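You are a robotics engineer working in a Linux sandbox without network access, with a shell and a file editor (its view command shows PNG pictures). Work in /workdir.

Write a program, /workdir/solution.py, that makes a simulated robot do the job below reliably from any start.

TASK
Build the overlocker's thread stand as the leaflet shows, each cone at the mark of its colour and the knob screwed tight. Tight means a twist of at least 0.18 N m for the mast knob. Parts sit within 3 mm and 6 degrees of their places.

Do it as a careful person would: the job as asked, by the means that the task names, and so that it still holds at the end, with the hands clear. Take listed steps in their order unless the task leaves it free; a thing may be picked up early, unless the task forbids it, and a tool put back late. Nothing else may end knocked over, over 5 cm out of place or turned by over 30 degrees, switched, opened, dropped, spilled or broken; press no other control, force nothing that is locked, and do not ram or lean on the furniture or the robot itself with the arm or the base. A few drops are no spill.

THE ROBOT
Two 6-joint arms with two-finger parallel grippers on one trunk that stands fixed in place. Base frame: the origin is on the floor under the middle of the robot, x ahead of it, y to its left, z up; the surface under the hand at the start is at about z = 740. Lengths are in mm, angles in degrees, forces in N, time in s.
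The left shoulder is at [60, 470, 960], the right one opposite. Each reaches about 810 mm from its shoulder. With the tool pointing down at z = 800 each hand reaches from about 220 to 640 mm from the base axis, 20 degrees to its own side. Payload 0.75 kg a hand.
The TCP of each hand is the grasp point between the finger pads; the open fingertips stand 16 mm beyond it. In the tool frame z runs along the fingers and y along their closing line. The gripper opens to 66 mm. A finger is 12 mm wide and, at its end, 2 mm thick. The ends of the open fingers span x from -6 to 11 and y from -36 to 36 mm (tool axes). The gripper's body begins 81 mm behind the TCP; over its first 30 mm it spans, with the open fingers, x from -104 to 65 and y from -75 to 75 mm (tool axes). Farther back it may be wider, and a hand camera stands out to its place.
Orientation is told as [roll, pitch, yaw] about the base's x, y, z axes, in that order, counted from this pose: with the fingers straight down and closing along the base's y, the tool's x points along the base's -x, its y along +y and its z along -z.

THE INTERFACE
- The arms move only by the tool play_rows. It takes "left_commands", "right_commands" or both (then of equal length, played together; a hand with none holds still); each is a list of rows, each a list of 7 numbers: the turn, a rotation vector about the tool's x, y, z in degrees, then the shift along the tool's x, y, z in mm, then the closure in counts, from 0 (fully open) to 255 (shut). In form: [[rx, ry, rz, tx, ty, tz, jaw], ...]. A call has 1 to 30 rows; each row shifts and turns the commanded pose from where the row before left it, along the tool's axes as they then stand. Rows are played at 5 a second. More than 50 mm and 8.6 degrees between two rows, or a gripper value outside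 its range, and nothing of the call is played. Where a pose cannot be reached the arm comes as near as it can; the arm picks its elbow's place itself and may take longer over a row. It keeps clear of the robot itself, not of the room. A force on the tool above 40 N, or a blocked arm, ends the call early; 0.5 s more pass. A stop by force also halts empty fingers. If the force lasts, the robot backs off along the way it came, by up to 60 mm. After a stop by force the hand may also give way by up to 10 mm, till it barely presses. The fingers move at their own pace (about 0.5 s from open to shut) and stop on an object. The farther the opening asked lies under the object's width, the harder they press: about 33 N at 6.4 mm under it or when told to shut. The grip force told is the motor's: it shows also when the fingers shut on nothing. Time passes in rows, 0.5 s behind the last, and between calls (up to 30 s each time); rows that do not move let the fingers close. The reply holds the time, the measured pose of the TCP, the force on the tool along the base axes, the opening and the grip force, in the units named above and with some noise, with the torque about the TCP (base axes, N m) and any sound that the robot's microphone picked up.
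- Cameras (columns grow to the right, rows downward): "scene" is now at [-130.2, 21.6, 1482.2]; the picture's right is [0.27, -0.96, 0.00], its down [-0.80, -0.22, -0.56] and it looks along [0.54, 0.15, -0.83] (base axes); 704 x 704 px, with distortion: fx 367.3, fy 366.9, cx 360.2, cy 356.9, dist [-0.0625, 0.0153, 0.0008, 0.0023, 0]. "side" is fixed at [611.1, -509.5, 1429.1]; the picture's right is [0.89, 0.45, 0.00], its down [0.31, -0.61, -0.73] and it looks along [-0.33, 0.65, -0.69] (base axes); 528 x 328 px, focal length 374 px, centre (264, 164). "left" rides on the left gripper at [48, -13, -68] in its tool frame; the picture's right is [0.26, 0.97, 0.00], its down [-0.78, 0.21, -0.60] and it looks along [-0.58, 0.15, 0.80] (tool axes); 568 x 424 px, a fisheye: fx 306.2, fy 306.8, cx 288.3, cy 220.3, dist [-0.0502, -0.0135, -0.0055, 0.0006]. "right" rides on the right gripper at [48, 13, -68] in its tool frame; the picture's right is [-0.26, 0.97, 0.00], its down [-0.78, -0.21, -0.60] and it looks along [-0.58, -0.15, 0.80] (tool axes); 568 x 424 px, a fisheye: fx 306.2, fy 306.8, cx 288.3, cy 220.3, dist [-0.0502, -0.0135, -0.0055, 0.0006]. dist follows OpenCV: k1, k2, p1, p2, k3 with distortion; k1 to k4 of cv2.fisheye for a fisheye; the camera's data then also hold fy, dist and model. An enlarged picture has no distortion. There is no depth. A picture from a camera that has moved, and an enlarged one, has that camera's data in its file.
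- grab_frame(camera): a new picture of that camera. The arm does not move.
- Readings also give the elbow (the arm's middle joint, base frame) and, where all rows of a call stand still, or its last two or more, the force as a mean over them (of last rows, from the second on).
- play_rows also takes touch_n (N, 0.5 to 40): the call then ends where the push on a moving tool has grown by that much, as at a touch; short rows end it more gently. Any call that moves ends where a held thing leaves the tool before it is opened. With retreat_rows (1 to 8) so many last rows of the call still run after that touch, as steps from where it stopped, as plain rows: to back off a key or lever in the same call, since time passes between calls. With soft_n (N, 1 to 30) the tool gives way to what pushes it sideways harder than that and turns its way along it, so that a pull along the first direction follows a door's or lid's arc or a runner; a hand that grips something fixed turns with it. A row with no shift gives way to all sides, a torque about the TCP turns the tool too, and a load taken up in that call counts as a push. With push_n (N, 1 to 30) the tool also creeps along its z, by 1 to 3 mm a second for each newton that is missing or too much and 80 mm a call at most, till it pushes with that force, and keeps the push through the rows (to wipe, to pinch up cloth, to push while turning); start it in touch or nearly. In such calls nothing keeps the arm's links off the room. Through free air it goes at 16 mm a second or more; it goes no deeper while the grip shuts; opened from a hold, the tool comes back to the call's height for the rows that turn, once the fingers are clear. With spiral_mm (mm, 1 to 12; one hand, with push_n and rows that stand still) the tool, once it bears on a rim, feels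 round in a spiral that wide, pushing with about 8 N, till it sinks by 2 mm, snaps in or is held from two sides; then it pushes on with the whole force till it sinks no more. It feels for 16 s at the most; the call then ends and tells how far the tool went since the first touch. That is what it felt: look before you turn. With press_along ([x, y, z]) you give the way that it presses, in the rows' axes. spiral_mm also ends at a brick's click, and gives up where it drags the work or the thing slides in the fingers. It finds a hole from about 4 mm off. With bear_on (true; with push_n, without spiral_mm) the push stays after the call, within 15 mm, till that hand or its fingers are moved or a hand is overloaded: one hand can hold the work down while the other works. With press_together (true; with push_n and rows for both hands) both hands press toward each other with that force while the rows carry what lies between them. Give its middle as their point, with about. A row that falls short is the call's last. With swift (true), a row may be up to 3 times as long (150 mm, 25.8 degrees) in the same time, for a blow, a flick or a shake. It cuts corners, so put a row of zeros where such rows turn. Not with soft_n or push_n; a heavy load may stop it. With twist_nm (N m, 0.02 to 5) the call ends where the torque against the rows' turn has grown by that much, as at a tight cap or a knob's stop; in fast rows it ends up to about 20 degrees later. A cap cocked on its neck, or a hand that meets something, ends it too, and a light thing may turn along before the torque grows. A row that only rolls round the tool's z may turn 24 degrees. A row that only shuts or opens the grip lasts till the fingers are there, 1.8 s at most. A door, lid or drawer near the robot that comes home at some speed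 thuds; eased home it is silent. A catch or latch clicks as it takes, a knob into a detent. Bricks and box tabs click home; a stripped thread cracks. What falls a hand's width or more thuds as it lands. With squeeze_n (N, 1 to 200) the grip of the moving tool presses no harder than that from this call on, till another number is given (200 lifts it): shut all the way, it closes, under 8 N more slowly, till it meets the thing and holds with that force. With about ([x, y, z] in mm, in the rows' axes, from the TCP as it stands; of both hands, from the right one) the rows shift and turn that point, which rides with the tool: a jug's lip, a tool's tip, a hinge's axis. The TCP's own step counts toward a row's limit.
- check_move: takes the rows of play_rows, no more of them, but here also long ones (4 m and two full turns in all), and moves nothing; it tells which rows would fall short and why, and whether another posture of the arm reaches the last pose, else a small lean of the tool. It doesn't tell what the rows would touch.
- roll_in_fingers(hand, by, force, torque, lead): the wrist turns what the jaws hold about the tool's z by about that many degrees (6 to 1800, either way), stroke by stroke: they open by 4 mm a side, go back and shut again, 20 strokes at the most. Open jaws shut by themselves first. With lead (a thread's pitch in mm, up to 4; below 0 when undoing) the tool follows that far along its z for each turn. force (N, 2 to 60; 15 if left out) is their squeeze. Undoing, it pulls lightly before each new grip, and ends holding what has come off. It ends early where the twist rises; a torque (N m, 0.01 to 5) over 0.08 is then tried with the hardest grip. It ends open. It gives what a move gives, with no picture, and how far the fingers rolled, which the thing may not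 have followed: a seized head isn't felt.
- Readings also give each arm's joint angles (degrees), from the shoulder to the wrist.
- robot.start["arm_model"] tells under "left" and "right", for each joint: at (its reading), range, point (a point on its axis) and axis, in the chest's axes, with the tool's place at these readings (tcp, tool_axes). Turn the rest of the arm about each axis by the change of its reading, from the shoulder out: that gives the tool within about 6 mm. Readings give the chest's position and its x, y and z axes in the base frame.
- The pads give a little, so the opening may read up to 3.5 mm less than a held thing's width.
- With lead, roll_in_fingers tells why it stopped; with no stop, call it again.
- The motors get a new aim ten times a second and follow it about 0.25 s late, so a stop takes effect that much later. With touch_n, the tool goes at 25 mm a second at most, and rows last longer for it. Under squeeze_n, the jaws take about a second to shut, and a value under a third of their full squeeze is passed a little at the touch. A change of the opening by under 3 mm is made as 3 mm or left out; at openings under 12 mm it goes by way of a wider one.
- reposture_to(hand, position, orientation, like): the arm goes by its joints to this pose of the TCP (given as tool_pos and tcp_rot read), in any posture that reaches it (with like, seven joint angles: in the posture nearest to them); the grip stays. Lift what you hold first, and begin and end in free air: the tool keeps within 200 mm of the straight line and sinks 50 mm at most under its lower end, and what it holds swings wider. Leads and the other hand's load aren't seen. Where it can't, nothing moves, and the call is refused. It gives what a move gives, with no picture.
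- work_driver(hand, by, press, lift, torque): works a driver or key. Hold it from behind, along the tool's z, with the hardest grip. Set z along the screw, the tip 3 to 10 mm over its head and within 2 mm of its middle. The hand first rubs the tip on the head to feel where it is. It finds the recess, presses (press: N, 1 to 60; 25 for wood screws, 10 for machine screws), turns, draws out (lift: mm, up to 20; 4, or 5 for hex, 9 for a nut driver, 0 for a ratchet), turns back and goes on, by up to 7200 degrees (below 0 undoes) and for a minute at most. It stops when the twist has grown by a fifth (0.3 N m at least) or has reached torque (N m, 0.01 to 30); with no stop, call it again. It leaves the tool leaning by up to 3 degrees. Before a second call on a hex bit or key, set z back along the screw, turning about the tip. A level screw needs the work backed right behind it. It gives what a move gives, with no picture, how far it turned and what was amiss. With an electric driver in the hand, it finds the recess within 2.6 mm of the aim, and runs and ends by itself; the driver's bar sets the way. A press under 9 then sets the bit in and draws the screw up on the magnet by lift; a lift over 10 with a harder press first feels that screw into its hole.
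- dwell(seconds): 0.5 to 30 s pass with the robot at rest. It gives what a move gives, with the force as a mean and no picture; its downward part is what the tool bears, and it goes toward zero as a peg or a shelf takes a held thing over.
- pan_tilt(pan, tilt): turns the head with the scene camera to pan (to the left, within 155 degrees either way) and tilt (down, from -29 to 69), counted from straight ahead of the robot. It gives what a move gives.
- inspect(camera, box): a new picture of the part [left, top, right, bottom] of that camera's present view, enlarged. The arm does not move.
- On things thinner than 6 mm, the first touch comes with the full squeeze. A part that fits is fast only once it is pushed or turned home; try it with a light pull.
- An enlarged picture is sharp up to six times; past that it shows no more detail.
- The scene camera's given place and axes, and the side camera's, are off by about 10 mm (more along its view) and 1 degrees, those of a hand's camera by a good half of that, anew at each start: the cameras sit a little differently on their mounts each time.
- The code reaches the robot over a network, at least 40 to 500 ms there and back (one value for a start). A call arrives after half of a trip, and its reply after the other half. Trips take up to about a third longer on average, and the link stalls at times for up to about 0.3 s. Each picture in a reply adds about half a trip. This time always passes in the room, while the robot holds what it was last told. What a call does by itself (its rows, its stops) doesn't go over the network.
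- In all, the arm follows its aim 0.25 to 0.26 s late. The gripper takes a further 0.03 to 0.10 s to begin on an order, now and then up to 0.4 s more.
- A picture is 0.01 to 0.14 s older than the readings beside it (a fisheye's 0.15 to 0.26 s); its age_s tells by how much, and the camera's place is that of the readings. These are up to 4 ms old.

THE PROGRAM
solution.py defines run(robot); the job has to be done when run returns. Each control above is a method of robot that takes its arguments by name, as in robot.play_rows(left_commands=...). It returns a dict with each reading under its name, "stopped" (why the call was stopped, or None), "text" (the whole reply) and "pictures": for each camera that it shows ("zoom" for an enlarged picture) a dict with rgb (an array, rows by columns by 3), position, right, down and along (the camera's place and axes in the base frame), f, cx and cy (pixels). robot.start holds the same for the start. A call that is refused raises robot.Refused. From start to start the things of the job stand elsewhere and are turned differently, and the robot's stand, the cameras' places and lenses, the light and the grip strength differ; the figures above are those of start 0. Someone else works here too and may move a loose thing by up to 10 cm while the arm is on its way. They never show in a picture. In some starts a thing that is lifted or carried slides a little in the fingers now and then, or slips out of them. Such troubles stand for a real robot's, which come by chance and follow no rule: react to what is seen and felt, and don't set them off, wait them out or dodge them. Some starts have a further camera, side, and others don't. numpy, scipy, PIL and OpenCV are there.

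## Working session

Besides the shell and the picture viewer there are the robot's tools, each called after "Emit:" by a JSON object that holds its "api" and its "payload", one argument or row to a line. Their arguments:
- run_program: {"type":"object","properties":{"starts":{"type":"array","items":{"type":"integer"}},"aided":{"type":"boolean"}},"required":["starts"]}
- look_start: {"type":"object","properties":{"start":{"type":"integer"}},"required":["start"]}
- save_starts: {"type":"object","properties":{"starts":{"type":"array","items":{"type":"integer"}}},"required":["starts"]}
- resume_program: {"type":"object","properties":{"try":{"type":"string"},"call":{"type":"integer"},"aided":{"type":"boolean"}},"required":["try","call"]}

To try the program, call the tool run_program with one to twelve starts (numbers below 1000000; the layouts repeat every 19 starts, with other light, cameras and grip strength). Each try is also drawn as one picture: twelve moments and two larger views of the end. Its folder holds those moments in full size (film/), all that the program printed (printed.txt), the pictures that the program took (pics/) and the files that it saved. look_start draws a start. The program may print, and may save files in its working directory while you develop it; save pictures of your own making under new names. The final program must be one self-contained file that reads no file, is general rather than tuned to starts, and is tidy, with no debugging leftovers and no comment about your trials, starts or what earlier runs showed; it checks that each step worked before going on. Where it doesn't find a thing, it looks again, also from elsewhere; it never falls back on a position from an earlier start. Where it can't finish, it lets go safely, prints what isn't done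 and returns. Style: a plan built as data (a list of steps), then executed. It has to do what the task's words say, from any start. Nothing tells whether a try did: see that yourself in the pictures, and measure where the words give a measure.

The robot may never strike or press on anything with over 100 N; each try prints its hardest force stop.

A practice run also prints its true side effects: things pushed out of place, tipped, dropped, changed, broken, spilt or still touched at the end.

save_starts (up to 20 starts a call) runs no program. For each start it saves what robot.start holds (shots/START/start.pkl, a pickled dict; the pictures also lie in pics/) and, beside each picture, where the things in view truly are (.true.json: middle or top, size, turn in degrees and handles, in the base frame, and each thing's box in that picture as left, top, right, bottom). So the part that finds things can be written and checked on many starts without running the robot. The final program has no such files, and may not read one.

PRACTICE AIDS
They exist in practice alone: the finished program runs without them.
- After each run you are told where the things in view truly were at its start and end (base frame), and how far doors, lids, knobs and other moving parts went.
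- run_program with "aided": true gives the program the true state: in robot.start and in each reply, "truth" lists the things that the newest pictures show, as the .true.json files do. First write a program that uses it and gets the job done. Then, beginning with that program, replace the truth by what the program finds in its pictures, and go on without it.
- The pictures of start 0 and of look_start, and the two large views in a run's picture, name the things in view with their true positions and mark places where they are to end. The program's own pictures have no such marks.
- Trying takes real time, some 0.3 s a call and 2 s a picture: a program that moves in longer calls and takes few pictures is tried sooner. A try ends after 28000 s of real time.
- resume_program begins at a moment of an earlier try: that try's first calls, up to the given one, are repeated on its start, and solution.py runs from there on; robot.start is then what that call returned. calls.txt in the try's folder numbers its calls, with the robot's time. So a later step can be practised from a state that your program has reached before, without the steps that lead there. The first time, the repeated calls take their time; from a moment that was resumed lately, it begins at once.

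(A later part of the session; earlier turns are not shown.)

Emit:
{"api": "run_program", "payload": {
  "starts": [1000,1001,1002,1003,1004,1005,1006,1007,1008,1009,1010,1011]
}}

```text
start 1000: the program ran to its end; ended at 1155 s after 720 calls; force stops 0; side effects: none; picture: runs/025_start1000/film.png
truly, at the start (base frame, mm): foam pad middle [494.0, -59.0, 753.0], turned -75.0 degrees; centring insert middle [295.0, -87.0, 769.0], turned 148.0 degrees; yellow overlock cone middle [496.0, 509.0, 801.0], turned 75.0 degrees; foam pad middle [514.0, -151.0, 751.0], turned -179.0 degrees; centring insert middle [292.0, -172.0, 769.0], turned 165.0 degrees; green overlock cone middle [325.0, 677.0, 763.0], turned 30.0 degrees; foam pad middle [375.0, -30.0, 753.0], turned -90.0 degrees; centring insert middle [275.0, 12.0, 769.0], turned -11.0 degrees; red overlock cone middle [468.0, 686.0, 763.0], turned -170.0 degrees; foam pad middle [375.0, -120.0, 753.0], turned -90.0 degrees; centring insert middle [374.0, -202.0, 765.0], turned 98.0 degrees; blue overlock cone middle [307.0, 456.0, 801.0], turned -92.0 degrees; square mast middle [302.0, 204.0, 765.0], turned 175.0 degrees; thread guide bar middle [230.0, 205.0, 765.0], turned -90.0 degrees; mast knob middle [241.0, 450.0, 759.0], turned 96.0 degrees; thread stand base middle [407.0, 205.0, 791.0], turned -90.0 degrees
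truly, at the end (base frame, mm): foam pad middle [407.0, 157.0, 767.0], turned -42.0 degrees; centring insert middle [407.0, 253.0, 792.0], turned 132.0 degrees; yellow overlock cone middle [407.0, 328.0, 824.0], turned 60.0 degrees; foam pad middle [407.0, 81.0, 767.0], turned -177.0 degrees; centring insert middle [407.0, 157.0, 792.0], turned 120.0 degrees; green overlock cone middle [407.0, 252.0, 824.0], turned -30.0 degrees; foam pad middle [407.0, 328.0, 767.0], turned 136.0 degrees; centring insert middle [407.0, 327.0, 792.0], turned 4.0 degrees; red overlock cone middle [407.0, 155.0, 824.0], turned 150.0 degrees; foam pad middle [407.0, 252.0, 767.0], turned 45.0 degrees; centring insert middle [407.0, 81.0, 792.0], turned -128.0 degrees; blue overlock cone middle [407.0, 81.0, 824.0], turned -151.0 degrees; square mast middle [407.0, 205.0, 869.0], turned 3.0 degrees; thread guide bar middle [407.0, 205.0, 959.0], turned -93.0 degrees; mast knob middle [407.0, 205.0, 975.0], turned 49.0 degrees; thread stand base middle [407.0, 205.0, 791.0], turned -90.0 degrees
foam pad: the foam pad sits badly in the hand
foam pad: the left arm cannot reach its goal
foam pad: the foam pad does not show in the hand
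The thread stand is built and its knob is tight.

start 1001: the program ran to its end; ended at 1045 s after 565 calls; force stops 0; side effects: none; picture: runs/025_start1001/film.png
truly, at the start (base frame, mm): foam pad middle [560.0, 42.0, 751.0], turned -55.0 degrees; centring insert middle [311.0, -77.0, 769.0], turned 135.0 degrees; yellow overlock cone middle [495.0, 520.0, 801.0], turned 98.0 degrees; foam pad middle [539.0, -52.0, 753.0], turned 149.0 degrees; centring insert middle [342.0, 5.0, 769.0], turned -90.0 degrees; green overlock cone middle [375.0, 777.0, 763.0], turned -160.0 degrees; foam pad middle [425.0, 70.0, 753.0], turned -90.0 degrees; centring insert middle [267.0, 90.0, 769.0], turned -90.0 degrees; red overlock cone middle [472.0, 644.0, 801.0], turned 164.0 degrees; foam pad middle [430.0, -87.0, 753.0], turned 94.0 degrees; centring insert middle [267.0, 5.0, 769.0], turned -90.0 degrees; blue overlock cone middle [397.0, 545.0, 801.0], turned -90.0 degrees; square mast middle [352.0, 304.0, 765.0], turned 176.0 degrees; thread guide bar middle [280.0, 305.0, 765.0], turned -90.0 degrees; mast knob middle [306.0, 506.0, 759.0], turned 30.0 degrees; thread stand base middle [457.0, 305.0, 791.0], turned -90.0 degrees
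truly, at the end (base frame, mm): foam pad middle [457.0, 353.0, 767.0], turned 74.0 degrees; centring insert middle [457.0, 181.0, 792.0], turned 166.0 degrees; yellow overlock cone middle [457.0, 427.0, 824.0], turned 68.0 degrees; foam pad middle [456.0, 182.0, 767.0], turned -105.0 degrees; centring insert middle [457.0, 256.0, 792.0], turned -61.0 degrees; green overlock cone middle [456.0, 352.0, 824.0], turned 136.0 degrees; foam pad middle [457.0, 427.0, 767.0], turned -165.0 degrees; centring insert middle [457.0, 428.0, 792.0], turned -45.0 degrees; red overlock cone middle [457.0, 256.0, 824.0], turned 105.0 degrees; foam pad middle [458.0, 257.0, 767.0], turned 60.0 degrees; centring insert middle [456.0, 353.0, 792.0], turned -119.0 degrees; blue overlock cone middle [457.0, 180.0, 824.0], turned -164.0 degrees; square mast middle [457.0, 305.0, 869.0], turned 3.0 degrees; thread guide bar middle [457.0, 305.0, 959.0], turned -93.0 degrees; mast knob middle [457.0, 305.0, 975.0], turned -97.0 degrees; thread stand board middle [392.0, 305.0, 749.0], turned -90.0 degrees
truly, parts that move: white sample box left lid wing turns from 90 (shut) to 0 (open) degrees: 0 at the start, 0 to 0 on the way, 0 at the end
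The thread stand is built and its knob is tight.

start 1002: the program ran to its end; ended at 1129 s after 601 calls; force stops 0; side effects: none; picture: runs/025_start1002/film.png
truly, at the start (base frame, mm): foam pad middle [566.0, -111.0, 750.0], turned -89.0 degrees; centring insert middle [342.0, -60.0, 769.0], turned -90.0 degrees; yellow overlock cone middle [508.0, 374.0, 801.0], turned -141.0 degrees; foam pad middle [556.0, -189.0, 752.0], turned 103.0 degrees; centring insert middle [325.0, -144.0, 769.0], turned 8.0 degrees; green overlock cone middle [368.0, 523.0, 801.0], turned 17.0 degrees; foam pad middle [425.0, -80.0, 753.0], turned -90.0 degrees; centring insert middle [312.0, -252.0, 765.0], turned -7.0 degrees; red overlock cone middle [513.0, 639.0, 763.0], turned 171.0 degrees; foam pad middle [405.0, -216.0, 753.0], turned -153.0 degrees; centring insert middle [267.0, -145.0, 769.0], turned -90.0 degrees; blue overlock cone middle [381.0, 390.0, 801.0], turned 24.0 degrees; square mast middle [352.0, 154.0, 765.0], turned 176.0 degrees; thread guide bar middle [280.0, 155.0, 765.0], turned -90.0 degrees; mast knob middle [310.0, 329.0, 759.0], turned 17.0 degrees; thread stand board middle [392.0, 155.0, 749.0], turned -90.0 degrees
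truly, at the end (base frame, mm): foam pad middle [458.0, 107.0, 767.0], turned 60.0 degrees; centring insert middle [457.0, 278.0, 792.0], turned -74.0 degrees; yellow overlock cone middle [457.0, 279.0, 824.0], turned 145.0 degrees; foam pad middle [457.0, 32.0, 767.0], turned -166.0 degrees; centring insert middle [457.0, 106.0, 792.0], turned -52.0 degrees; green overlock cone middle [457.0, 202.0, 824.0], turned -30.0 degrees; foam pad middle [458.0, 278.0, 767.0], turned -149.0 degrees; centring insert middle [457.0, 32.0, 792.0], turned 174.0 degrees; red overlock cone middle [457.0, 105.0, 824.0], turned 119.0 degrees; foam pad middle [457.0, 203.0, 767.0], turned 102.0 degrees; centring insert middle [457.0, 203.0, 792.0], turned -111.0 degrees; blue overlock cone middle [457.0, 32.0, 824.0], turned 38.0 degrees; square mast middle [457.0, 155.0, 869.0], turned 2.0 degrees; thread guide bar middle [457.0, 155.0, 959.0], turned -86.0 degrees; mast knob middle [457.0, 155.0, 975.0], turned -53.0 degrees; thread stand board middle [392.0, 155.0, 749.0], turned -90.0 degrees
The thread stand is built and its knob is tight.

start 1003: the program ran to its end; ended at 913 s after 545 calls; force stops 0; side effects: none; picture: runs/025_start1003/film.png
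truly, at the start (base frame, mm): foam pad middle [435.0, -16.0, 753.0], turned 105.0 degrees; centring insert middle [290.0, -25.0, 769.0], turned -11.0 degrees; yellow overlock cone middle [460.0, 416.0, 801.0], turned -164.0 degrees; foam pad middle [464.0, -193.0, 751.0], turned -168.0 degrees; centring insert middle [272.0, -94.0, 769.0], turned -46.0 degrees; green overlock cone middle [389.0, 580.0, 801.0], turned -34.0 degrees; foam pad middle [294.0, 52.0, 753.0], turned 14.0 degrees; centring insert middle [217.0, -10.0, 769.0], turned -90.0 degrees; red overlock cone middle [493.0, 527.0, 801.0], turned 57.0 degrees; foam pad middle [477.0, -107.0, 753.0], turned -164.0 degrees; centring insert middle [291.0, -172.0, 769.0], turned 20.0 degrees; blue overlock cone middle [320.0, 457.0, 801.0], turned -110.0 degrees; square mast middle [302.0, 204.0, 765.0], turned 178.0 degrees; thread guide bar middle [230.0, 205.0, 765.0], turned -90.0 degrees; mast knob middle [285.0, 344.0, 759.0], turned 4.0 degrees; thread stand base middle [407.0, 205.0, 791.0], turned -90.0 degrees
truly, at the end (base frame, mm): foam pad middle [407.0, 252.0, 767.0], turned -45.0 degrees; centring insert middle [407.0, 252.0, 792.0], turned 17.0 degrees; yellow overlock cone middle [408.0, 327.0, 824.0], turned 121.0 degrees; foam pad middle [406.0, 81.0, 767.0], turned 15.0 degrees; centring insert middle [406.0, 156.0, 792.0], turned -46.0 degrees; green overlock cone middle [407.0, 251.0, 824.0], turned -95.0 degrees; foam pad middle [407.0, 327.0, 767.0], turned 14.0 degrees; centring insert middle [407.0, 327.0, 792.0], turned -105.0 degrees; red overlock cone middle [406.0, 156.0, 824.0], turned 12.0 degrees; foam pad middle [407.0, 157.0, 767.0], turned 136.0 degrees; centring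 insert middle [406.0, 82.0, 792.0], turned 170.0 degrees; blue overlock cone middle [407.0, 82.0, 824.0], turned -155.0 degrees; square mast middle [407.0, 204.0, 869.0], turned 3.0 degrees; thread guide bar middle [407.0, 204.0, 959.0], turned -93.0 degrees; mast knob middle [407.0, 204.0, 975.0], turned -45.0 degrees; ribbon reel middle [567.0, -510.0, 749.0], turned -75.0 degrees
The thread stand is built and its knob is tight.

start 1004: the program ran to its end; ended at 932 s after 622 calls; force stops 0; side effects: none; picture: runs/025_start1004/film.png
truly, at the start (base frame, mm): foam pad middle [293.0, 11.0, 753.0], turned -125.0 degrees; centring insert middle [298.0, -159.0, 769.0], turned 40.0 degrees; yellow overlock cone middle [464.0, 415.0, 801.0], turned -13.0 degrees; foam pad middle [506.0, -108.0, 752.0], turned 18.0 degrees; centring insert middle [395.0, -201.0, 765.0], turned -164.0 degrees; green overlock cone middle [266.0, 494.0, 801.0], turned -174.0 degrees; foam pad middle [353.0, -71.0, 753.0], turned -173.0 degrees; centring insert middle [217.0, -10.0, 769.0], turned -90.0 degrees; red overlock cone middle [379.0, 548.0, 801.0], turned -16.0 degrees; foam pad middle [450.0, -27.0, 753.0], turned 89.0 degrees; centring insert middle [217.0, -95.0, 769.0], turned -90.0 degrees; blue overlock cone middle [347.0, 445.0, 801.0], turned -90.0 degrees; square mast middle [302.0, 204.0, 765.0], turned 177.0 degrees; thread guide bar middle [230.0, 205.0, 765.0], turned -90.0 degrees; mast knob middle [247.0, 425.0, 759.0], turned -90.0 degrees; thread stand board middle [342.0, 205.0, 749.0], turned -90.0 degrees
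truly, at the end (base frame, mm): foam pad middle [407.0, 328.0, 767.0], turned -168.0 degrees; centring insert middle [407.0, 157.0, 792.0], turned -7.0 degrees; yellow overlock cone middle [407.0, 328.0, 824.0], turned -72.0 degrees; foam pad middle [407.0, 82.0, 767.0], turned 104.0 degrees; centring insert middle [407.0, 82.0, 792.0], turned -29.0 degrees; green overlock cone middle [407.0, 252.0, 824.0], turned 172.0 degrees; foam pad middle [407.0, 157.0, 767.0], turned 155.0 degrees; centring insert middle [407.0, 327.0, 792.0], turned -121.0 degrees; red overlock cone middle [407.0, 157.0, 824.0], turned -90.0 degrees; foam pad middle [407.0, 253.0, 767.0], turned -135.0 degrees; centring insert middle [407.0, 253.0, 792.0], turned 165.0 degrees; blue overlock cone middle [407.0, 81.0, 824.0], turned -150.0 degrees; square mast middle [407.0, 205.0, 869.0], turned 2.0 degrees; thread guide bar middle [407.0, 205.0, 959.0], turned -92.0 degrees; mast knob middle [407.0, 205.0, 975.0], turned 178.0 degrees; thread stand base middle [407.0, 205.0, 791.0], turned -90.0 degrees
foam pad: the foam pad does not show in the hand
The thread stand is built and its knob is tight.

start 1005: the program ran to its end; ended at 995 s after 605 calls; force stops 0; side effects: none; picture: runs/025_start1005/film.png
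truly, at the start (base frame, mm): foam pad middle [512.0, 70.0, 753.0], turned -90.0 degrees; centring insert middle [322.0, 131.0, 769.0], turned -80.0 degrees; yellow overlock cone middle [481.0, 543.0, 801.0], turned 109.0 degrees; foam pad middle [568.0, -35.0, 750.0], turned 170.0 degrees; centring insert middle [345.0, -23.0, 769.0], turned 95.0 degrees; green overlock cone middle [400.0, 672.0, 801.0], turned -4.0 degrees; foam pad middle [418.0, 87.0, 753.0], turned -6.0 degrees; centring insert middle [347.0, -102.0, 765.0], turned -7.0 degrees; red overlock cone middle [492.0, 640.0, 801.0], turned -90.0 degrees; foam pad middle [475.0, -91.0, 752.0], turned 133.0 degrees; centring insert middle [267.0, 5.0, 769.0], turned -90.0 degrees; blue overlock cone middle [397.0, 545.0, 801.0], turned -90.0 degrees; square mast middle [352.0, 304.0, 765.0], turned 178.0 degrees; thread guide bar middle [280.0, 305.0, 765.0], turned -90.0 degrees; mast knob middle [312.0, 599.0, 759.0], turned 160.0 degrees; thread stand base middle [457.0, 305.0, 791.0], turned -90.0 degrees
truly, at the end (base frame, mm): foam pad middle [457.0, 353.0, 767.0], turned 149.0 degrees; centring insert middle [457.0, 428.0, 792.0], turned -20.0 degrees; yellow overlock cone middle [457.0, 428.0, 824.0], turned 108.0 degrees; foam pad middle [457.0, 182.0, 767.0], turned 18.0 degrees; centring insert middle [457.0, 257.0, 792.0], turned 96.0 degrees; green overlock cone middle [458.0, 354.0, 824.0], turned -60.0 degrees; foam pad middle [457.0, 427.0, 767.0], turned 159.0 degrees; centring insert middle [458.0, 182.0, 792.0], turned 134.0 degrees; red overlock cone middle [458.0, 257.0, 824.0], turned -136.0 degrees; foam pad middle [457.0, 257.0, 767.0], turned -18.0 degrees; centring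 insert middle [457.0, 353.0, 792.0], turned -106.0 degrees; blue overlock cone middle [459.0, 183.0, 824.0], turned -166.0 degrees; square mast middle [457.0, 305.0, 869.0], turned 3.0 degrees; thread guide bar middle [457.0, 305.0, 959.0], turned 88.0 degrees; mast knob middle [457.0, 305.0, 975.0], turned 22.0 degrees; thread stand board middle [392.0, 305.0, 749.0], turned -90.0 degrees
truly, parts that move: white sample box left lid wing turns from 90 (shut) to 0 (open) degrees: 0 at the start, 0 to 0 on the way, 0 at the end
guide bar: the left arm was stopped
The thread stand is built and its knob is tight.

start 1006: the program ran to its end; ended at 807 s after 518 calls; force stops 0; side effects: none; picture: runs/025_start1006/film.png
truly, at the start (base frame, mm): foam pad middle [483.0, 0.0, 753.0], turned -176.0 degrees; centring insert middle [292.0, 40.0, 769.0], turned -90.0 degrees; yellow overlock cone middle [441.0, 462.0, 801.0], turned -95.0 degrees; foam pad middle [439.0, -118.0, 753.0], turned -42.0 degrees; centring insert middle [292.0, -45.0, 769.0], turned -90.0 degrees; green overlock cone middle [271.0, 614.0, 801.0], turned 60.0 degrees; foam pad middle [364.0, 12.0, 753.0], turned 147.0 degrees; centring insert middle [217.0, 40.0, 769.0], turned -90.0 degrees; red overlock cone middle [476.0, 596.0, 801.0], turned 169.0 degrees; foam pad middle [320.0, -122.0, 753.0], turned -47.0 degrees; centring insert middle [217.0, -45.0, 769.0], turned -90.0 degrees; blue overlock cone middle [344.0, 513.0, 801.0], turned 96.0 degrees; square mast middle [302.0, 254.0, 765.0], turned 178.0 degrees; thread guide bar middle [230.0, 255.0, 765.0], turned -90.0 degrees; mast knob middle [247.0, 475.0, 759.0], turned -90.0 degrees; thread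 stand board middle [342.0, 255.0, 749.0], turned -90.0 degrees
truly, at the end (base frame, mm): foam pad middle [406.0, 301.0, 767.0], turned -71.0 degrees; centring insert middle [406.0, 301.0, 792.0], turned -75.0 degrees; yellow overlock cone middle [407.0, 376.0, 824.0], turned -154.0 degrees; foam pad middle [405.0, 130.0, 767.0], turned -102.0 degrees; centring insert middle [404.0, 130.0, 792.0], turned -75.0 degrees; green overlock cone middle [406.0, 300.0, 824.0], turned -30.0 degrees; foam pad middle [407.0, 377.0, 767.0], turned 73.0 degrees; centring insert middle [407.0, 376.0, 792.0], turned -104.0 degrees; red overlock cone middle [404.0, 204.0, 824.0], turned 110.0 degrees; foam pad middle [405.0, 205.0, 767.0], turned -60.0 degrees; centring insert middle [405.0, 205.0, 792.0], turned -135.0 degrees; blue overlock cone middle [405.0, 129.0, 824.0], turned 21.0 degrees; square mast middle [406.0, 253.0, 869.0], turned 2.0 degrees; thread guide bar middle [406.0, 253.0, 959.0], turned -94.0 degrees; mast knob middle [406.0, 253.0, 975.0], turned 82.0 degrees; thread stand base middle [406.0, 253.0, 791.0], turned -91.0 degrees
truly, parts that move: white sample box left lid wing turns from 90 (shut) to 0 (open) degrees: 0 at the start, 0 to 0 on the way, 0 at the end
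The thread stand is built and its knob is tight.

start 1007: the program ran to its end; ended at 926 s after 554 calls; force stops 0; side effects: none; picture: runs/025_start1007/film.png
truly, at the start (base frame, mm): foam pad middle [462.0, -30.0, 753.0], turned -90.0 degrees; centring insert middle [292.0, -10.0, 769.0], turned -90.0 degrees; yellow overlock cone middle [442.0, 445.0, 801.0], turned -90.0 degrees; foam pad middle [483.0, -140.0, 753.0], turned 6.0 degrees; centring insert middle [414.0, -202.0, 765.0], turned -104.0 degrees; green overlock cone middle [355.0, 675.0, 764.0], turned 173.0 degrees; foam pad middle [375.0, -30.0, 753.0], turned -90.0 degrees; centring insert middle [217.0, -10.0, 769.0], turned -90.0 degrees; red overlock cone middle [446.0, 583.0, 801.0], turned 79.0 degrees; foam pad middle [375.0, -120.0, 753.0], turned -90.0 degrees; centring insert middle [280.0, -139.0, 769.0], turned -130.0 degrees; blue overlock cone middle [347.0, 445.0, 801.0], turned -90.0 degrees; square mast middle [302.0, 204.0, 765.0], turned 177.0 degrees; thread guide bar middle [230.0, 205.0, 765.0], turned -90.0 degrees; mast knob middle [309.0, 374.0, 759.0], turned 54.0 degrees; thread stand board middle [342.0, 205.0, 749.0], turned -90.0 degrees
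truly, at the end (base frame, mm): foam pad middle [407.0, 253.0, 767.0], turned 45.0 degrees; centring insert middle [407.0, 253.0, 792.0], turned -75.0 degrees; yellow overlock cone middle [408.0, 327.0, 824.0], turned -134.0 degrees; foam pad middle [407.0, 82.0, 767.0], turned 137.0 degrees; centring insert middle [407.0, 82.0, 792.0], turned 30.0 degrees; green overlock cone middle [408.0, 252.0, 824.0], turned 105.0 degrees; foam pad middle [407.0, 328.0, 767.0], turned 15.0 degrees; centring insert middle [407.0, 327.0, 792.0], turned -104.0 degrees; red overlock cone middle [407.0, 157.0, 824.0], turned 21.0 degrees; foam pad middle [408.0, 157.0, 767.0], turned -105.0 degrees; centring insert middle [408.0, 157.0, 792.0], turned -144.0 degrees; blue overlock cone middle [406.0, 81.0, 824.0], turned -149.0 degrees; square mast middle [407.0, 205.0, 869.0], turned 2.0 degrees; thread guide bar middle [407.0, 205.0, 959.0], turned -93.0 degrees; mast knob middle [407.0, 205.0, 975.0], turned -83.0 degrees; thread stand base middle [407.0, 205.0, 791.0], turned -90.0 degrees
The thread stand is built and its knob is tight.

start 1008: the program ran to its end; ended at 965 s after 635 calls; force stops 0; side effects: none; picture: runs/025_start1008/film.png
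truly, at the start (base frame, mm): foam pad middle [512.0, -80.0, 753.0], turned -90.0 degrees; centring insert middle [346.0, -224.0, 769.0], turned 86.0 degrees; yellow overlock cone middle [472.0, 395.0, 801.0], turned 177.0 degrees; foam pad middle [567.0, -160.0, 750.0], turned -37.0 degrees; centring insert middle [326.0, 3.0, 769.0], turned -5.0 degrees; green overlock cone middle [323.0, 471.0, 801.0], turned -77.0 degrees; foam pad middle [432.0, -245.0, 751.0], turned -92.0 degrees; centring insert middle [354.0, -115.0, 769.0], turned 148.0 degrees; red overlock cone middle [526.0, 505.0, 801.0], turned -173.0 degrees; foam pad middle [433.0, -163.0, 753.0], turned -123.0 degrees; centring insert middle [267.0, -145.0, 769.0], turned -90.0 degrees; blue overlock cone middle [397.0, 395.0, 801.0], turned -90.0 degrees; square mast middle [352.0, 154.0, 765.0], turned 178.0 degrees; thread guide bar middle [280.0, 155.0, 765.0], turned -90.0 degrees; mast knob middle [297.0, 375.0, 759.0], turned -90.0 degrees; thread stand board middle [392.0, 155.0, 749.0], turned -90.0 degrees
truly, at the end (base frame, mm): foam pad middle [457.0, 278.0, 767.0], turned -31.0 degrees; centring insert middle [456.0, 32.0, 792.0], turned -110.0 degrees; yellow overlock cone middle [457.0, 278.0, 824.0], turned 163.0 degrees; foam pad middle [456.0, 32.0, 767.0], turned 53.0 degrees; centring insert middle [457.0, 278.0, 792.0], turned 16.0 degrees; green overlock cone middle [457.0, 203.0, 824.0], turned -134.0 degrees; foam pad middle [456.0, 107.0, 767.0], turned -87.0 degrees; centring insert middle [456.0, 107.0, 792.0], turned 76.0 degrees; red overlock cone middle [456.0, 107.0, 824.0], turned 143.0 degrees; foam pad middle [456.0, 203.0, 767.0], turned -90.0 degrees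; centring insert middle [457.0, 203.0, 792.0], turned -104.0 degrees; blue overlock cone middle [456.0, 32.0, 824.0], turned 165.0 degrees; square mast middle [457.0, 155.0, 869.0], turned 3.0 degrees; thread guide bar middle [457.0, 155.0, 959.0], turned -93.0 degrees; mast knob middle [457.0, 155.0, 975.0], turned -112.0 degrees; thread stand board middle [392.0, 155.0, 749.0], turned -90.0 degrees
The thread stand is built and its knob is tight.

start 1009: the program ran to its end; ended at 960 s after 650 calls; force stops 0; side effects: none; picture: runs/025_start1009/film.png
truly, at the start (base frame, mm): foam pad middle [462.0, -30.0, 753.0], turned -90.0 degrees; centring insert middle [352.0, -198.0, 766.0], turned -39.0 degrees; yellow overlock cone middle [486.0, 490.0, 801.0], turned 179.0 degrees; foam pad middle [422.0, -104.0, 753.0], turned 13.0 degrees; centring insert middle [332.0, -106.0, 769.0], turned 33.0 degrees; green overlock cone middle [276.0, 676.0, 763.0], turned -12.0 degrees; foam pad middle [375.0, -30.0, 753.0], turned -90.0 degrees; centring insert middle [253.0, 1.0, 769.0], turned -64.0 degrees; red overlock cone middle [393.0, 551.0, 801.0], turned 37.0 degrees; foam pad middle [432.0, -199.0, 750.0], turned 14.0 degrees; centring insert middle [217.0, -95.0, 769.0], turned -90.0 degrees; blue overlock cone middle [287.0, 492.0, 801.0], turned 126.0 degrees; square mast middle [302.0, 204.0, 765.0], turned 177.0 degrees; thread guide bar middle [230.0, 205.0, 765.0], turned -90.0 degrees; mast knob middle [247.0, 425.0, 759.0], turned -90.0 degrees; thread stand base middle [407.0, 205.0, 791.0], turned -90.0 degrees
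truly, at the end (base frame, mm): foam pad middle [407.0, 252.0, 767.0], turned 44.0 degrees; centring insert middle [406.0, 81.0, 792.0], turned 92.0 degrees; yellow overlock cone middle [407.0, 327.0, 824.0], turned 149.0 degrees; foam pad middle [406.0, 156.0, 767.0], turned -20.0 degrees; centring insert middle [406.0, 156.0, 792.0], turned 2.0 degrees; green overlock cone middle [407.0, 252.0, 824.0], turned -14.0 degrees; foam pad middle [408.0, 327.0, 767.0], turned 164.0 degrees; centring insert middle [407.0, 327.0, 792.0], turned -61.0 degrees; red overlock cone middle [405.0, 157.0, 824.0], turned -24.0 degrees; foam pad middle [405.0, 81.0, 767.0], turned -46.0 degrees; centring insert middle [407.0, 252.0, 792.0], turned 164.0 degrees; blue overlock cone middle [406.0, 82.0, 824.0], turned 64.0 degrees; square mast middle [406.0, 204.0, 869.0], turned 2.0 degrees; thread guide bar middle [406.0, 204.0, 959.0], turned -93.0 degrees; mast knob middle [406.0, 204.0, 975.0], turned -96.0 degrees; ribbon reel middle [567.0, -510.0, 749.0], turned -75.0 degrees
The thread stand is built and its knob is tight.

start 1010: the program ran to its end; ended at 1225 s after 739 calls; force stops 0; side effects: none; picture: runs/025_start1010/film.png
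truly, at the start (base frame, mm): foam pad middle [462.0, 70.0, 753.0], turned -90.0 degrees; centring insert middle [324.0, 161.0, 769.0], turned 88.0 degrees; yellow overlock cone middle [428.0, 552.0, 801.0], turned -157.0 degrees; foam pad middle [455.0, -65.0, 753.0], turned 82.0 degrees; centring insert middle [286.0, -36.0, 769.0], turned 91.0 degrees; green overlock cone middle [347.0, 640.0, 801.0], turned -90.0 degrees; foam pad middle [375.0, 70.0, 753.0], turned -90.0 degrees; centring insert middle [217.0, 90.0, 769.0], turned -90.0 degrees; red overlock cone middle [554.0, 764.0, 763.0], turned -33.0 degrees; foam pad middle [363.0, -59.0, 753.0], turned -134.0 degrees; centring insert middle [217.0, 5.0, 769.0], turned -90.0 degrees; blue overlock cone middle [347.0, 545.0, 801.0], turned -90.0 degrees; square mast middle [302.0, 304.0, 765.0], turned 176.0 degrees; thread guide bar middle [230.0, 305.0, 765.0], turned -90.0 degrees; mast knob middle [319.0, 452.0, 759.0], turned -42.0 degrees; thread stand base middle [407.0, 305.0, 791.0], turned -90.0 degrees
truly, at the end (base frame, mm): foam pad middle [407.0, 353.0, 767.0], turned 135.0 degrees; centring insert middle [408.0, 428.0, 792.0], turned 148.0 degrees; yellow overlock cone middle [409.0, 428.0, 824.0], turned 173.0 degrees; foam pad middle [407.0, 181.0, 767.0], turned -76.0 degrees; centring insert middle [407.0, 181.0, 792.0], turned 90.0 degrees; green overlock cone middle [408.0, 352.0, 824.0], turned 164.0 degrees; foam pad middle [407.0, 428.0, 767.0], turned -75.0 degrees; centring insert middle [407.0, 352.0, 792.0], turned -150.0 degrees; red overlock cone middle [407.0, 256.0, 824.0], turned -30.0 degrees; foam pad middle [407.0, 257.0, 767.0], turned -14.0 degrees; centring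 insert middle [407.0, 257.0, 792.0], turned -150.0 degrees; blue overlock cone middle [406.0, 181.0, 824.0], turned -165.0 degrees; square mast middle [459.0, 309.0, 783.0], turned 180.0 degrees; thread guide bar middle [407.0, 304.0, 883.0], turned -90.0 degrees; mast knob middle [319.0, 452.0, 759.0], turned -42.0 degrees; thread stand base middle [407.0, 305.0, 791.0], turned -90.0 degrees
truly, parts that move: white sample box left lid wing turns from 90 (shut) to 0 (open) degrees: 0 at the start, 0 to 0 on the way, 0 at the end
red cone: the fingers did not get to the red cone
guide bar: it is not to be found
guide bar: it is not to be found
guide bar: it is not to be found
guide bar: it is not to be found
guide bar: it is not to be found
guide bar: it is not to be found
guide bar: it is not to be found
guide bar: it is not to be found
Stopped: the guide bar could not be fitted. Not fitted: guide bar, knob.

start 1011: the program ran to its end; ended at 973 s after 561 calls; force stops 0; side effects: none; picture: runs/025_start1011/film.png
truly, at the start (base frame, mm): foam pad middle [509.0, -72.0, 753.0], turned -146.0 degrees; centring insert middle [410.0, -86.0, 769.0], turned -97.0 degrees; yellow overlock cone middle [492.0, 395.0, 801.0], turned -90.0 degrees; foam pad middle [561.0, -193.0, 751.0], turned -5.0 degrees; centring insert middle [334.0, -192.0, 769.0], turned -153.0 degrees; green overlock cone middle [356.0, 482.0, 801.0], turned -175.0 degrees; foam pad middle [454.0, -244.0, 751.0], turned -75.0 degrees; centring insert middle [267.0, -60.0, 769.0], turned -90.0 degrees; red overlock cone middle [506.0, 508.0, 801.0], turned -163.0 degrees; foam pad middle [425.0, -170.0, 753.0], turned -90.0 degrees; centring insert middle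 [330.0, -82.0, 769.0], turned -162.0 degrees; blue overlock cone middle [417.0, 405.0, 801.0], turned 82.0 degrees; square mast middle [352.0, 154.0, 765.0], turned 178.0 degrees; thread guide bar middle [280.0, 155.0, 765.0], turned -90.0 degrees; mast knob middle [333.0, 302.0, 759.0], turned -72.0 degrees; thread stand board middle [392.0, 155.0, 749.0], turned -90.0 degrees
truly, at the end (base frame, mm): foam pad middle [457.0, 278.0, 767.0], turned -59.0 degrees; centring insert middle [457.0, 106.0, 792.0], turned -172.0 degrees; yellow overlock cone middle [458.0, 278.0, 824.0], turned -90.0 degrees; foam pad middle [457.0, 31.0, 767.0], turned 104.0 degrees; centring insert middle [458.0, 32.0, 792.0], turned -3.0 degrees; green overlock cone middle [458.0, 202.0, 824.0], turned 140.0 degrees; foam pad middle [457.0, 106.0, 767.0], turned -59.0 degrees; centring insert middle [457.0, 278.0, 792.0], turned -75.0 degrees; red overlock cone middle [457.0, 107.0, 824.0], turned 152.0 degrees; foam pad middle [458.0, 202.0, 767.0], turned -60.0 degrees; centring insert middle [458.0, 202.0, 792.0], turned 168.0 degrees; blue overlock cone middle [457.0, 32.0, 824.0], turned 82.0 degrees; square mast middle [457.0, 155.0, 869.0], turned 2.0 degrees; thread guide bar middle [457.0, 155.0, 959.0], turned -94.0 degrees; mast knob middle [457.0, 155.0, 975.0], turned -128.0 degrees; thread stand board middle [392.0, 155.0, 749.0], turned -90.0 degrees
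The thread stand is built and its knob is tight.
```

```bash
cd /workdir; ls; ls dev | head -80; wc -l src/*.py; cmp solution.py dev/sol_v1.py && echo same; ls runs | tail -30
```

```text
dev
pics
runs
shots
solution.py
src
start0
__pycache__
ba.py
bagn.py
build.py
cases.py
conv.py
cover.py
cover2.py
cover3.py
det.py
devlog.py
devrun.py
dv.py
explore1.py
explore2.py
explore3.py
explore4.py
explore5.py
explore6.py
explore7.py
explore8.py
explore9.py
fake.py
fing.py
fr.py
fric.py
fric2.py
fric3.py
fric4.py
fric5.py
fric6.py
fricsets.pkl
geo.py
harness.py
kin0.py
lib.py
lib6.py
m0.pkl
m1.pkl
mont.py
mstat.py
opts.py
ov.py
pad1.py
pad2.py
poses0.pkl
rep.py
self1.py
self2.py
sol_v1.py
src_ctx5
src_ctx6
sub.py
t1.py
t10.py
t11.py
t12.py
t13.py
t14.py
t15.py
t2.py
t20.py
t21.py
t22.py
t23.py
t24.py
t25.py
t26.py
t27.py
t28.py
t29.py
t3.py
t30.py
t31.py
t32.py
t33.py
t34.py
t35.py
t36.py
t37.py
  115 src/a_geom.py
  236 src/b_vision.py
  194 src/c_shapes.py
  200 src/d_arm.py
   96 src/e_calib.py
  116 src/f_scene.py
  254 src/g_parts.py
  249 src/h_cell.py
  350 src/i_handling.py
  248 src/j_job.py
 2058 total
same
022_start125
022_start126
022_start129
022_start130
022_start131
022_start132
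022_start136
022_start139
022_start147
023_start132
024_start153
024_start154
024_start156
024_start158
024_start160
024_start163
024_start165
024_start167
025_start1000
025_start1001
025_start1002
025_start1003
025_start1004
025_start1005
025_start1006
025_start1007
025_start1008
025_start1009
025_start1010
025_start1011
```

```bash
cd /workdir/runs/025_start1010; ls; cat printed.txt; wc -l calls.txt; ls pics | wc -l
```

```text
calls.txt
film
film.png
pics
printed.txt
solution.py
red cone: the fingers did not get to the red cone
guide bar: it is not to be found
guide bar: it is not to be found
guide bar: it is not to be found
guide bar: it is not to be found
guide bar: it is not to be found
guide bar: it is not to be found
guide bar: it is not to be found
guide bar: it is not to be found
Stopped: the guide bar could not be fitted. Not fitted: guide bar, knob.
739 calls.txt
336
```

View /workdir/runs/025_start1010/film.png

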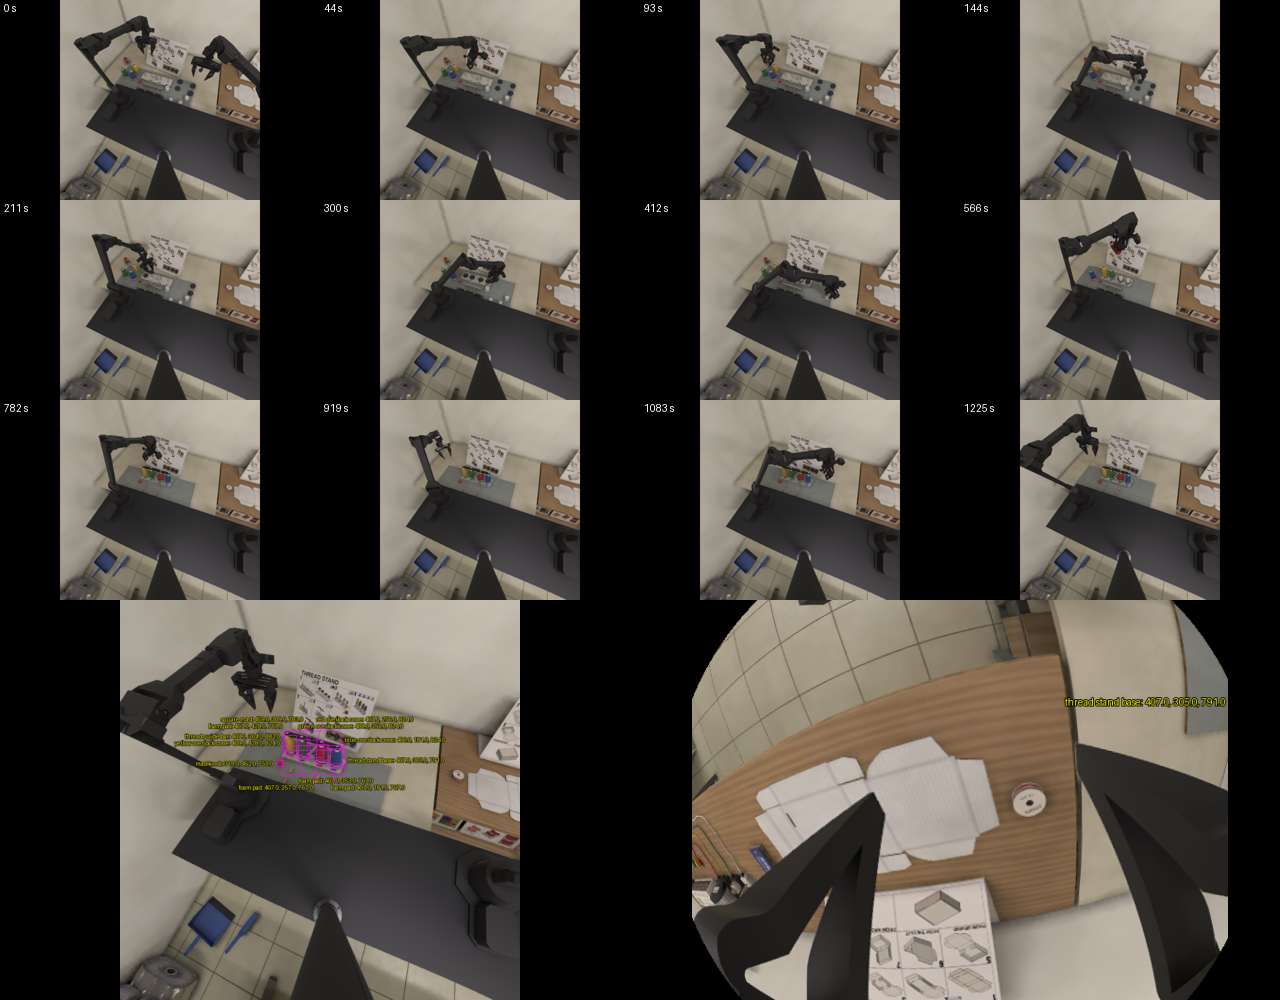

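```bash
cd /workdir; cat src/j_job.py
```

```text
# ---------------------------------------------------------------- the job

STROKE, PLAY = 160.0, 8.3
SNUG, TIGHT = 0.2, 0.3
CLEAR_OF_KNOB = 48.0
STOCK = [*CONES.values(), KNOBS, *[PADS] * 4, BARS, *[INSERTS] * 4, MASTS]


@dataclass
class Step:
    """A part goes down by depth to its place, y along the stand and z over its base.

    It has found its way in once it is test deep, and is to end within slack of its place.
    """

    kind: Kind
    y: float
    z: float
    depth: float
    test: float = 8.0
    slack: float = 3.0


BAR_STEP = Step(BARS, 0, 190, 23, 17, 8)


def plan_for(colours):
    """The leaflet's steps, for the colours of the marks at the spindles."""
    return ([Step(PADS, y, 0, SPINDLE_TOP) for y in SPINDLES]
            + [Step(INSERTS, y, PAD.height, SPINDLE_TOP - PAD.height) for y in SPINDLES]
            + [Step(CONES[colour], y, PAD.height, SPINDLE_TOP - PAD.height) for y, colour in zip(SPINDLES, colours)]
            + [Step(MASTS, 0, 0, SOCKET_TOP), BAR_STEP, Step(KNOBS, 0, 202, 11, 5.5)])


class Fitter(Handler):
    """Carries out the steps of the plan."""

    def __init__(self, cell):
        super().__init__(cell)
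        self.bar = next(part for part in self.scene.parts if part.kind is BARS)
        self.lean = np.zeros(3)

    def place(self, step):
        return self.scene.base @ shift((0, step.y, step.z))

    def off_place(self, part, step):
        """Where a part is, seen from the step's place."""
        return (inv(self.place(step)) @ (part.holder.T @ part.held if part.holder else part.T))[:3, 3]

    def on_stud(self, part, step):
        x, y, z = self.off_place(part, step)
        return part.kind is KNOBS and np.hypot(x, y) < 9 and abs(z) < step.depth + 5

    def advance(self, step):
        """Takes the step's part one leg on; True once it is in its place."""
        loose = self.cell.survey(step.kind)
        if self.on_stud(loose[0], step):
            return self.tighten(loose[0], step)
        leg = self.choose(loose, step)
        if not leg:
            self.drag(min(loose, key=lambda part: len(part.failed)))
            return False
        part, arm, hold, via = leg
        if not self.reach(arm, part, hold):
            return False
        self.take(arm, part, part.kind.squeeze)
        self.lift(arm, step)
        part.failed = ()
        if via is not None:
            self.set_down(arm, via)
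            return False
        self.mate(arm, lambda: self.place(step) @ shift(self.lean), step.depth, step.test)
        if step.kind is KNOBS:
            arm.roll(STROKE, 15, twist_nm=SNUG)
            self.release(arm)
            return False
        self.seat(arm, self.lined_up(arm, self.place(step)))
        self.release(arm)
        return self.confirm(part, step, arm)

    def choose(self, loose, step):
        """One of the loose parts, and the arm, the hold and the stopover for its next leg; or None."""
        for part in sorted(loose, key=lambda part: (size(self.off_place(part, step)[:2]) > 35,
                                                    size(part.middle - self.arms[0].shoulder))):
            leg = self.plan(part, self.place(step), step.depth + 14)
            if leg:
                return part, *leg
        return None

    def lift(self, arm, step):
        """Lifts the load off the table, or out of its place."""
        foot = self.off_place(arm.load, step)
        rise = step.depth + 14 - foot[2] if size(foot[:2]) < 20 else min(35, OVERHEAD - arm.T[2, 3])
        if rise > 0:
            self.carry(arm, shift(rise * Z) @ arm.T, 12, free=False)

    def measure(self, arm):
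        """Also measures, for the knob, how far the mast's top leans in the play of its socket."""
        view = super().measure(arm)
        if arm.load.kind is KNOBS:
            seen = self.sight(arm, self.bar, self.place(BAR_STEP), view)
            self.lean = gap(self.place(BAR_STEP), seen.T)[3:] * (1, 1, 0) * seen.good(0.7)
        return view

    def tighten(self, knob, step):
        """Turns the knob down its thread, stroke by stroke, until it is down and stands up to a firm twist."""
        arm = min(self.arms, key=lambda arm: size(knob.middle - arm.shoulder))
        over = arm.ik(shift(28 * Z) @ self.place(step) @ KNOBS.grips[0], strict=False)
        self.cell.move(arm, np.r_[over[:5], arm.joints[5]], CLEAR_OF_KNOB)
        arm.rest()
        resisted, restarts = False, 0
        for _ in range(18):
            self.locate_knob(arm, knob, step)
            if resisted and self.off_place(knob, step)[2] > 4 and restarts < 2:
                restarts += 1
                self.regrip(arm, knob, step, STROKE, 15)
                arm.roll(-STROKE, 15)
            else:
                self.regrip(arm, knob, step, -STROKE, 200 if resisted else 15)
                if resisted and "torque" in (arm.roll(70 - STROKE, 2, twist_nm=TIGHT) or ""):
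                    return self.square_up(arm, step)
            resisted = arm.roll(STROKE, 15, twist_nm=SNUG)
            arm.rest(CLEAR_OF_KNOB, 3)
            self.let_go(arm)
        raise Setback("it does not come tight")

    def locate_knob(self, arm, knob, step):
        seen = self.sight(arm, knob, self.place(step) @ shift(np.clip(self.off_place(knob, step)[2], 0, 6) * Z))
        if not seen.good(0.55, 12):
            knob.sure = 0
            raise Setback("it is not on its stud")
        knob.T = self.place(step) @ shift(np.clip(gap(self.place(step), seen.T)[3:], (-6, -6, 0), (6, 6, 7)))

    def regrip(self, arm, knob, step, turn, squeeze):
        """Turns the open fingers to the start of a stroke, and shuts them on the knob again."""
        arm.roll(turn, 23.5)
        upright = swing(arm.T[:3, 2], -Z) @ arm.T[:3, :3]
        arm.settle(pose(upright, at(knob.T, KNOBS.grips[0][:3, 3])), 1.5, 3, slack=2)
        self.take(arm, knob, squeeze)
        self.right_mast(arm, step, 1.8)

    def right_mast(self, arm, step, tolerance):
        """Sets the mast upright by the knob."""
        goal = self.place(step) @ shift(min(self.off_place(arm.load, step)[2], 6) * Z)
        arm.settle(self.lined_up(arm, goal), tolerance, 2, arm.load.held[:3, 3], slack=4, learn=False)

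    def square_up(self, arm, step):
        """Turns the mast and the bar back from the end of their play, lets go, and checks how they stand."""
        knob = arm.load
        arm.roll(arm.q[5] * arm.sense - PLAY, 2)
        self.right_mast(arm, step, 0.9)
        self.release(arm)
        arm.rest()
        bar = self.sight(arm, self.bar, self.place(BAR_STEP))
        askew = bar.good() and abs(gap(self.place(BAR_STEP), bar.T)[2]) > 5
        return not askew and self.confirm(knob, step, arm)

    def sight(self, arm, part, T, view=None):
        """Fits a part that should sit on the stand at T, or on a leaning mast near it, to a picture."""
        if view is None:
            view = self.cell.picture(arm)
            self.cell.sight_stand(arm, view)
        self.cell.mask(arm, view, part)
        starts = [T @ pose(rot(turn * Z)) for turn in (range(-10, 7, 2) if part.kind is BARS else (0,))]
        if part.kind in (BARS, KNOBS):
            shifts = grid(span(7, 1), span(7, 1), (0,))
            T = max((best_shift(view, part.shape.outline, start, shifts, 2.5) for start in starts), key=merit).T
        seen = fit([view], part.shape.outline, T, (2, 2, 3, 2, 2, 3), 10, noise=0.7)
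        return seen if looks_like(view, self.cell.whites[arm], part.kind, seen.T) else Fit(T)

    def confirm(self, part, step, arm=None):
        """Looks, if need be from several sides, whether the part sits in its place."""
        tried = []
        for _ in range(3):
            arm = arm or self.cell.look_at(at(self.place(step), part.shape.middle), 240, tried)
            if arm:
                arm.rest()
                seen = self.sight(arm, part, self.place(step))
                off = gap(self.place(step), seen.T)
                part.sure = 2 * seen.good(0.7 if part.kind is MASTS else 0.6)
                part.placed = part.sure > 0 and size(off[3:5]) < step.slack and abs(off[5]) < 3 and size(off[:2]) < 5
                if part.sure:
                    part.T = self.place(step) if part.placed else seen.T
                if part.placed:
                    break
            arm = None
        return part.placed

    def recover(self, step):
        """Frees the hands after a setback; True if the step's part has come to sit in its place."""
        for arm in self.arms:
            arm.bias = np.zeros(6)
            arm.rest()
            if not self.holds(arm):
                self.back_off(arm)
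            elif self.on_stud(arm.load, step):
                self.release(arm)
            else:
                self.lift(arm, step)
                self.put_away(arm)
        lost = [part for part in self.scene.known() if part.kind is step.kind and not part.sure]
        return step.kind is not KNOBS and any(size(self.off_place(part, step)[:2]) < 20 and self.confirm(part, step)
                                              for part in lost)

    def perform(self, step):
        """Works at a step until its part is seen in its place."""
        action = self.advance
        for _ in range(20):
            try:
                if action(step):
                    return
                action = self.advance
            except Setback as setback:
                print(f"{step.kind.name}: {setback}")
                action = self.recover
        raise Setback(f"the {step.kind.name} could not be fitted")

    def clear_hands(self):
        """Lets go of whatever is still held, on the nearest ground, and takes both hands away."""
        for arm in self.arms:
            with suppress(Setback):
                if self.holds(arm):
                    self.put_away(arm)
            with suppress(Setback):
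                if self.holds(arm):
                    self.lower_until_touch(arm)
                    self.release(arm)
            with suppress(Setback):
                self.back_off(arm)
                self.cell.park(arm)


def run(robot):
    cell = Cell(robot)
    try:
        cell.prepare(STOCK)
    except Setback as setback:
        print(f"Nothing is built: {setback}.")
        return
    fitter, plan = Fitter(cell), plan_for(cell.scene.colours)
    try:
        while plan:
            fitter.perform(plan[0])
            plan.pop(0)
        print("The thread stand is built and its knob is tight.")
    except Setback as setback:
        print(f"Stopped: {setback}. Not fitted: {', '.join(step.kind.name for step in plan)}.")
    fitter.clear_hands()
```

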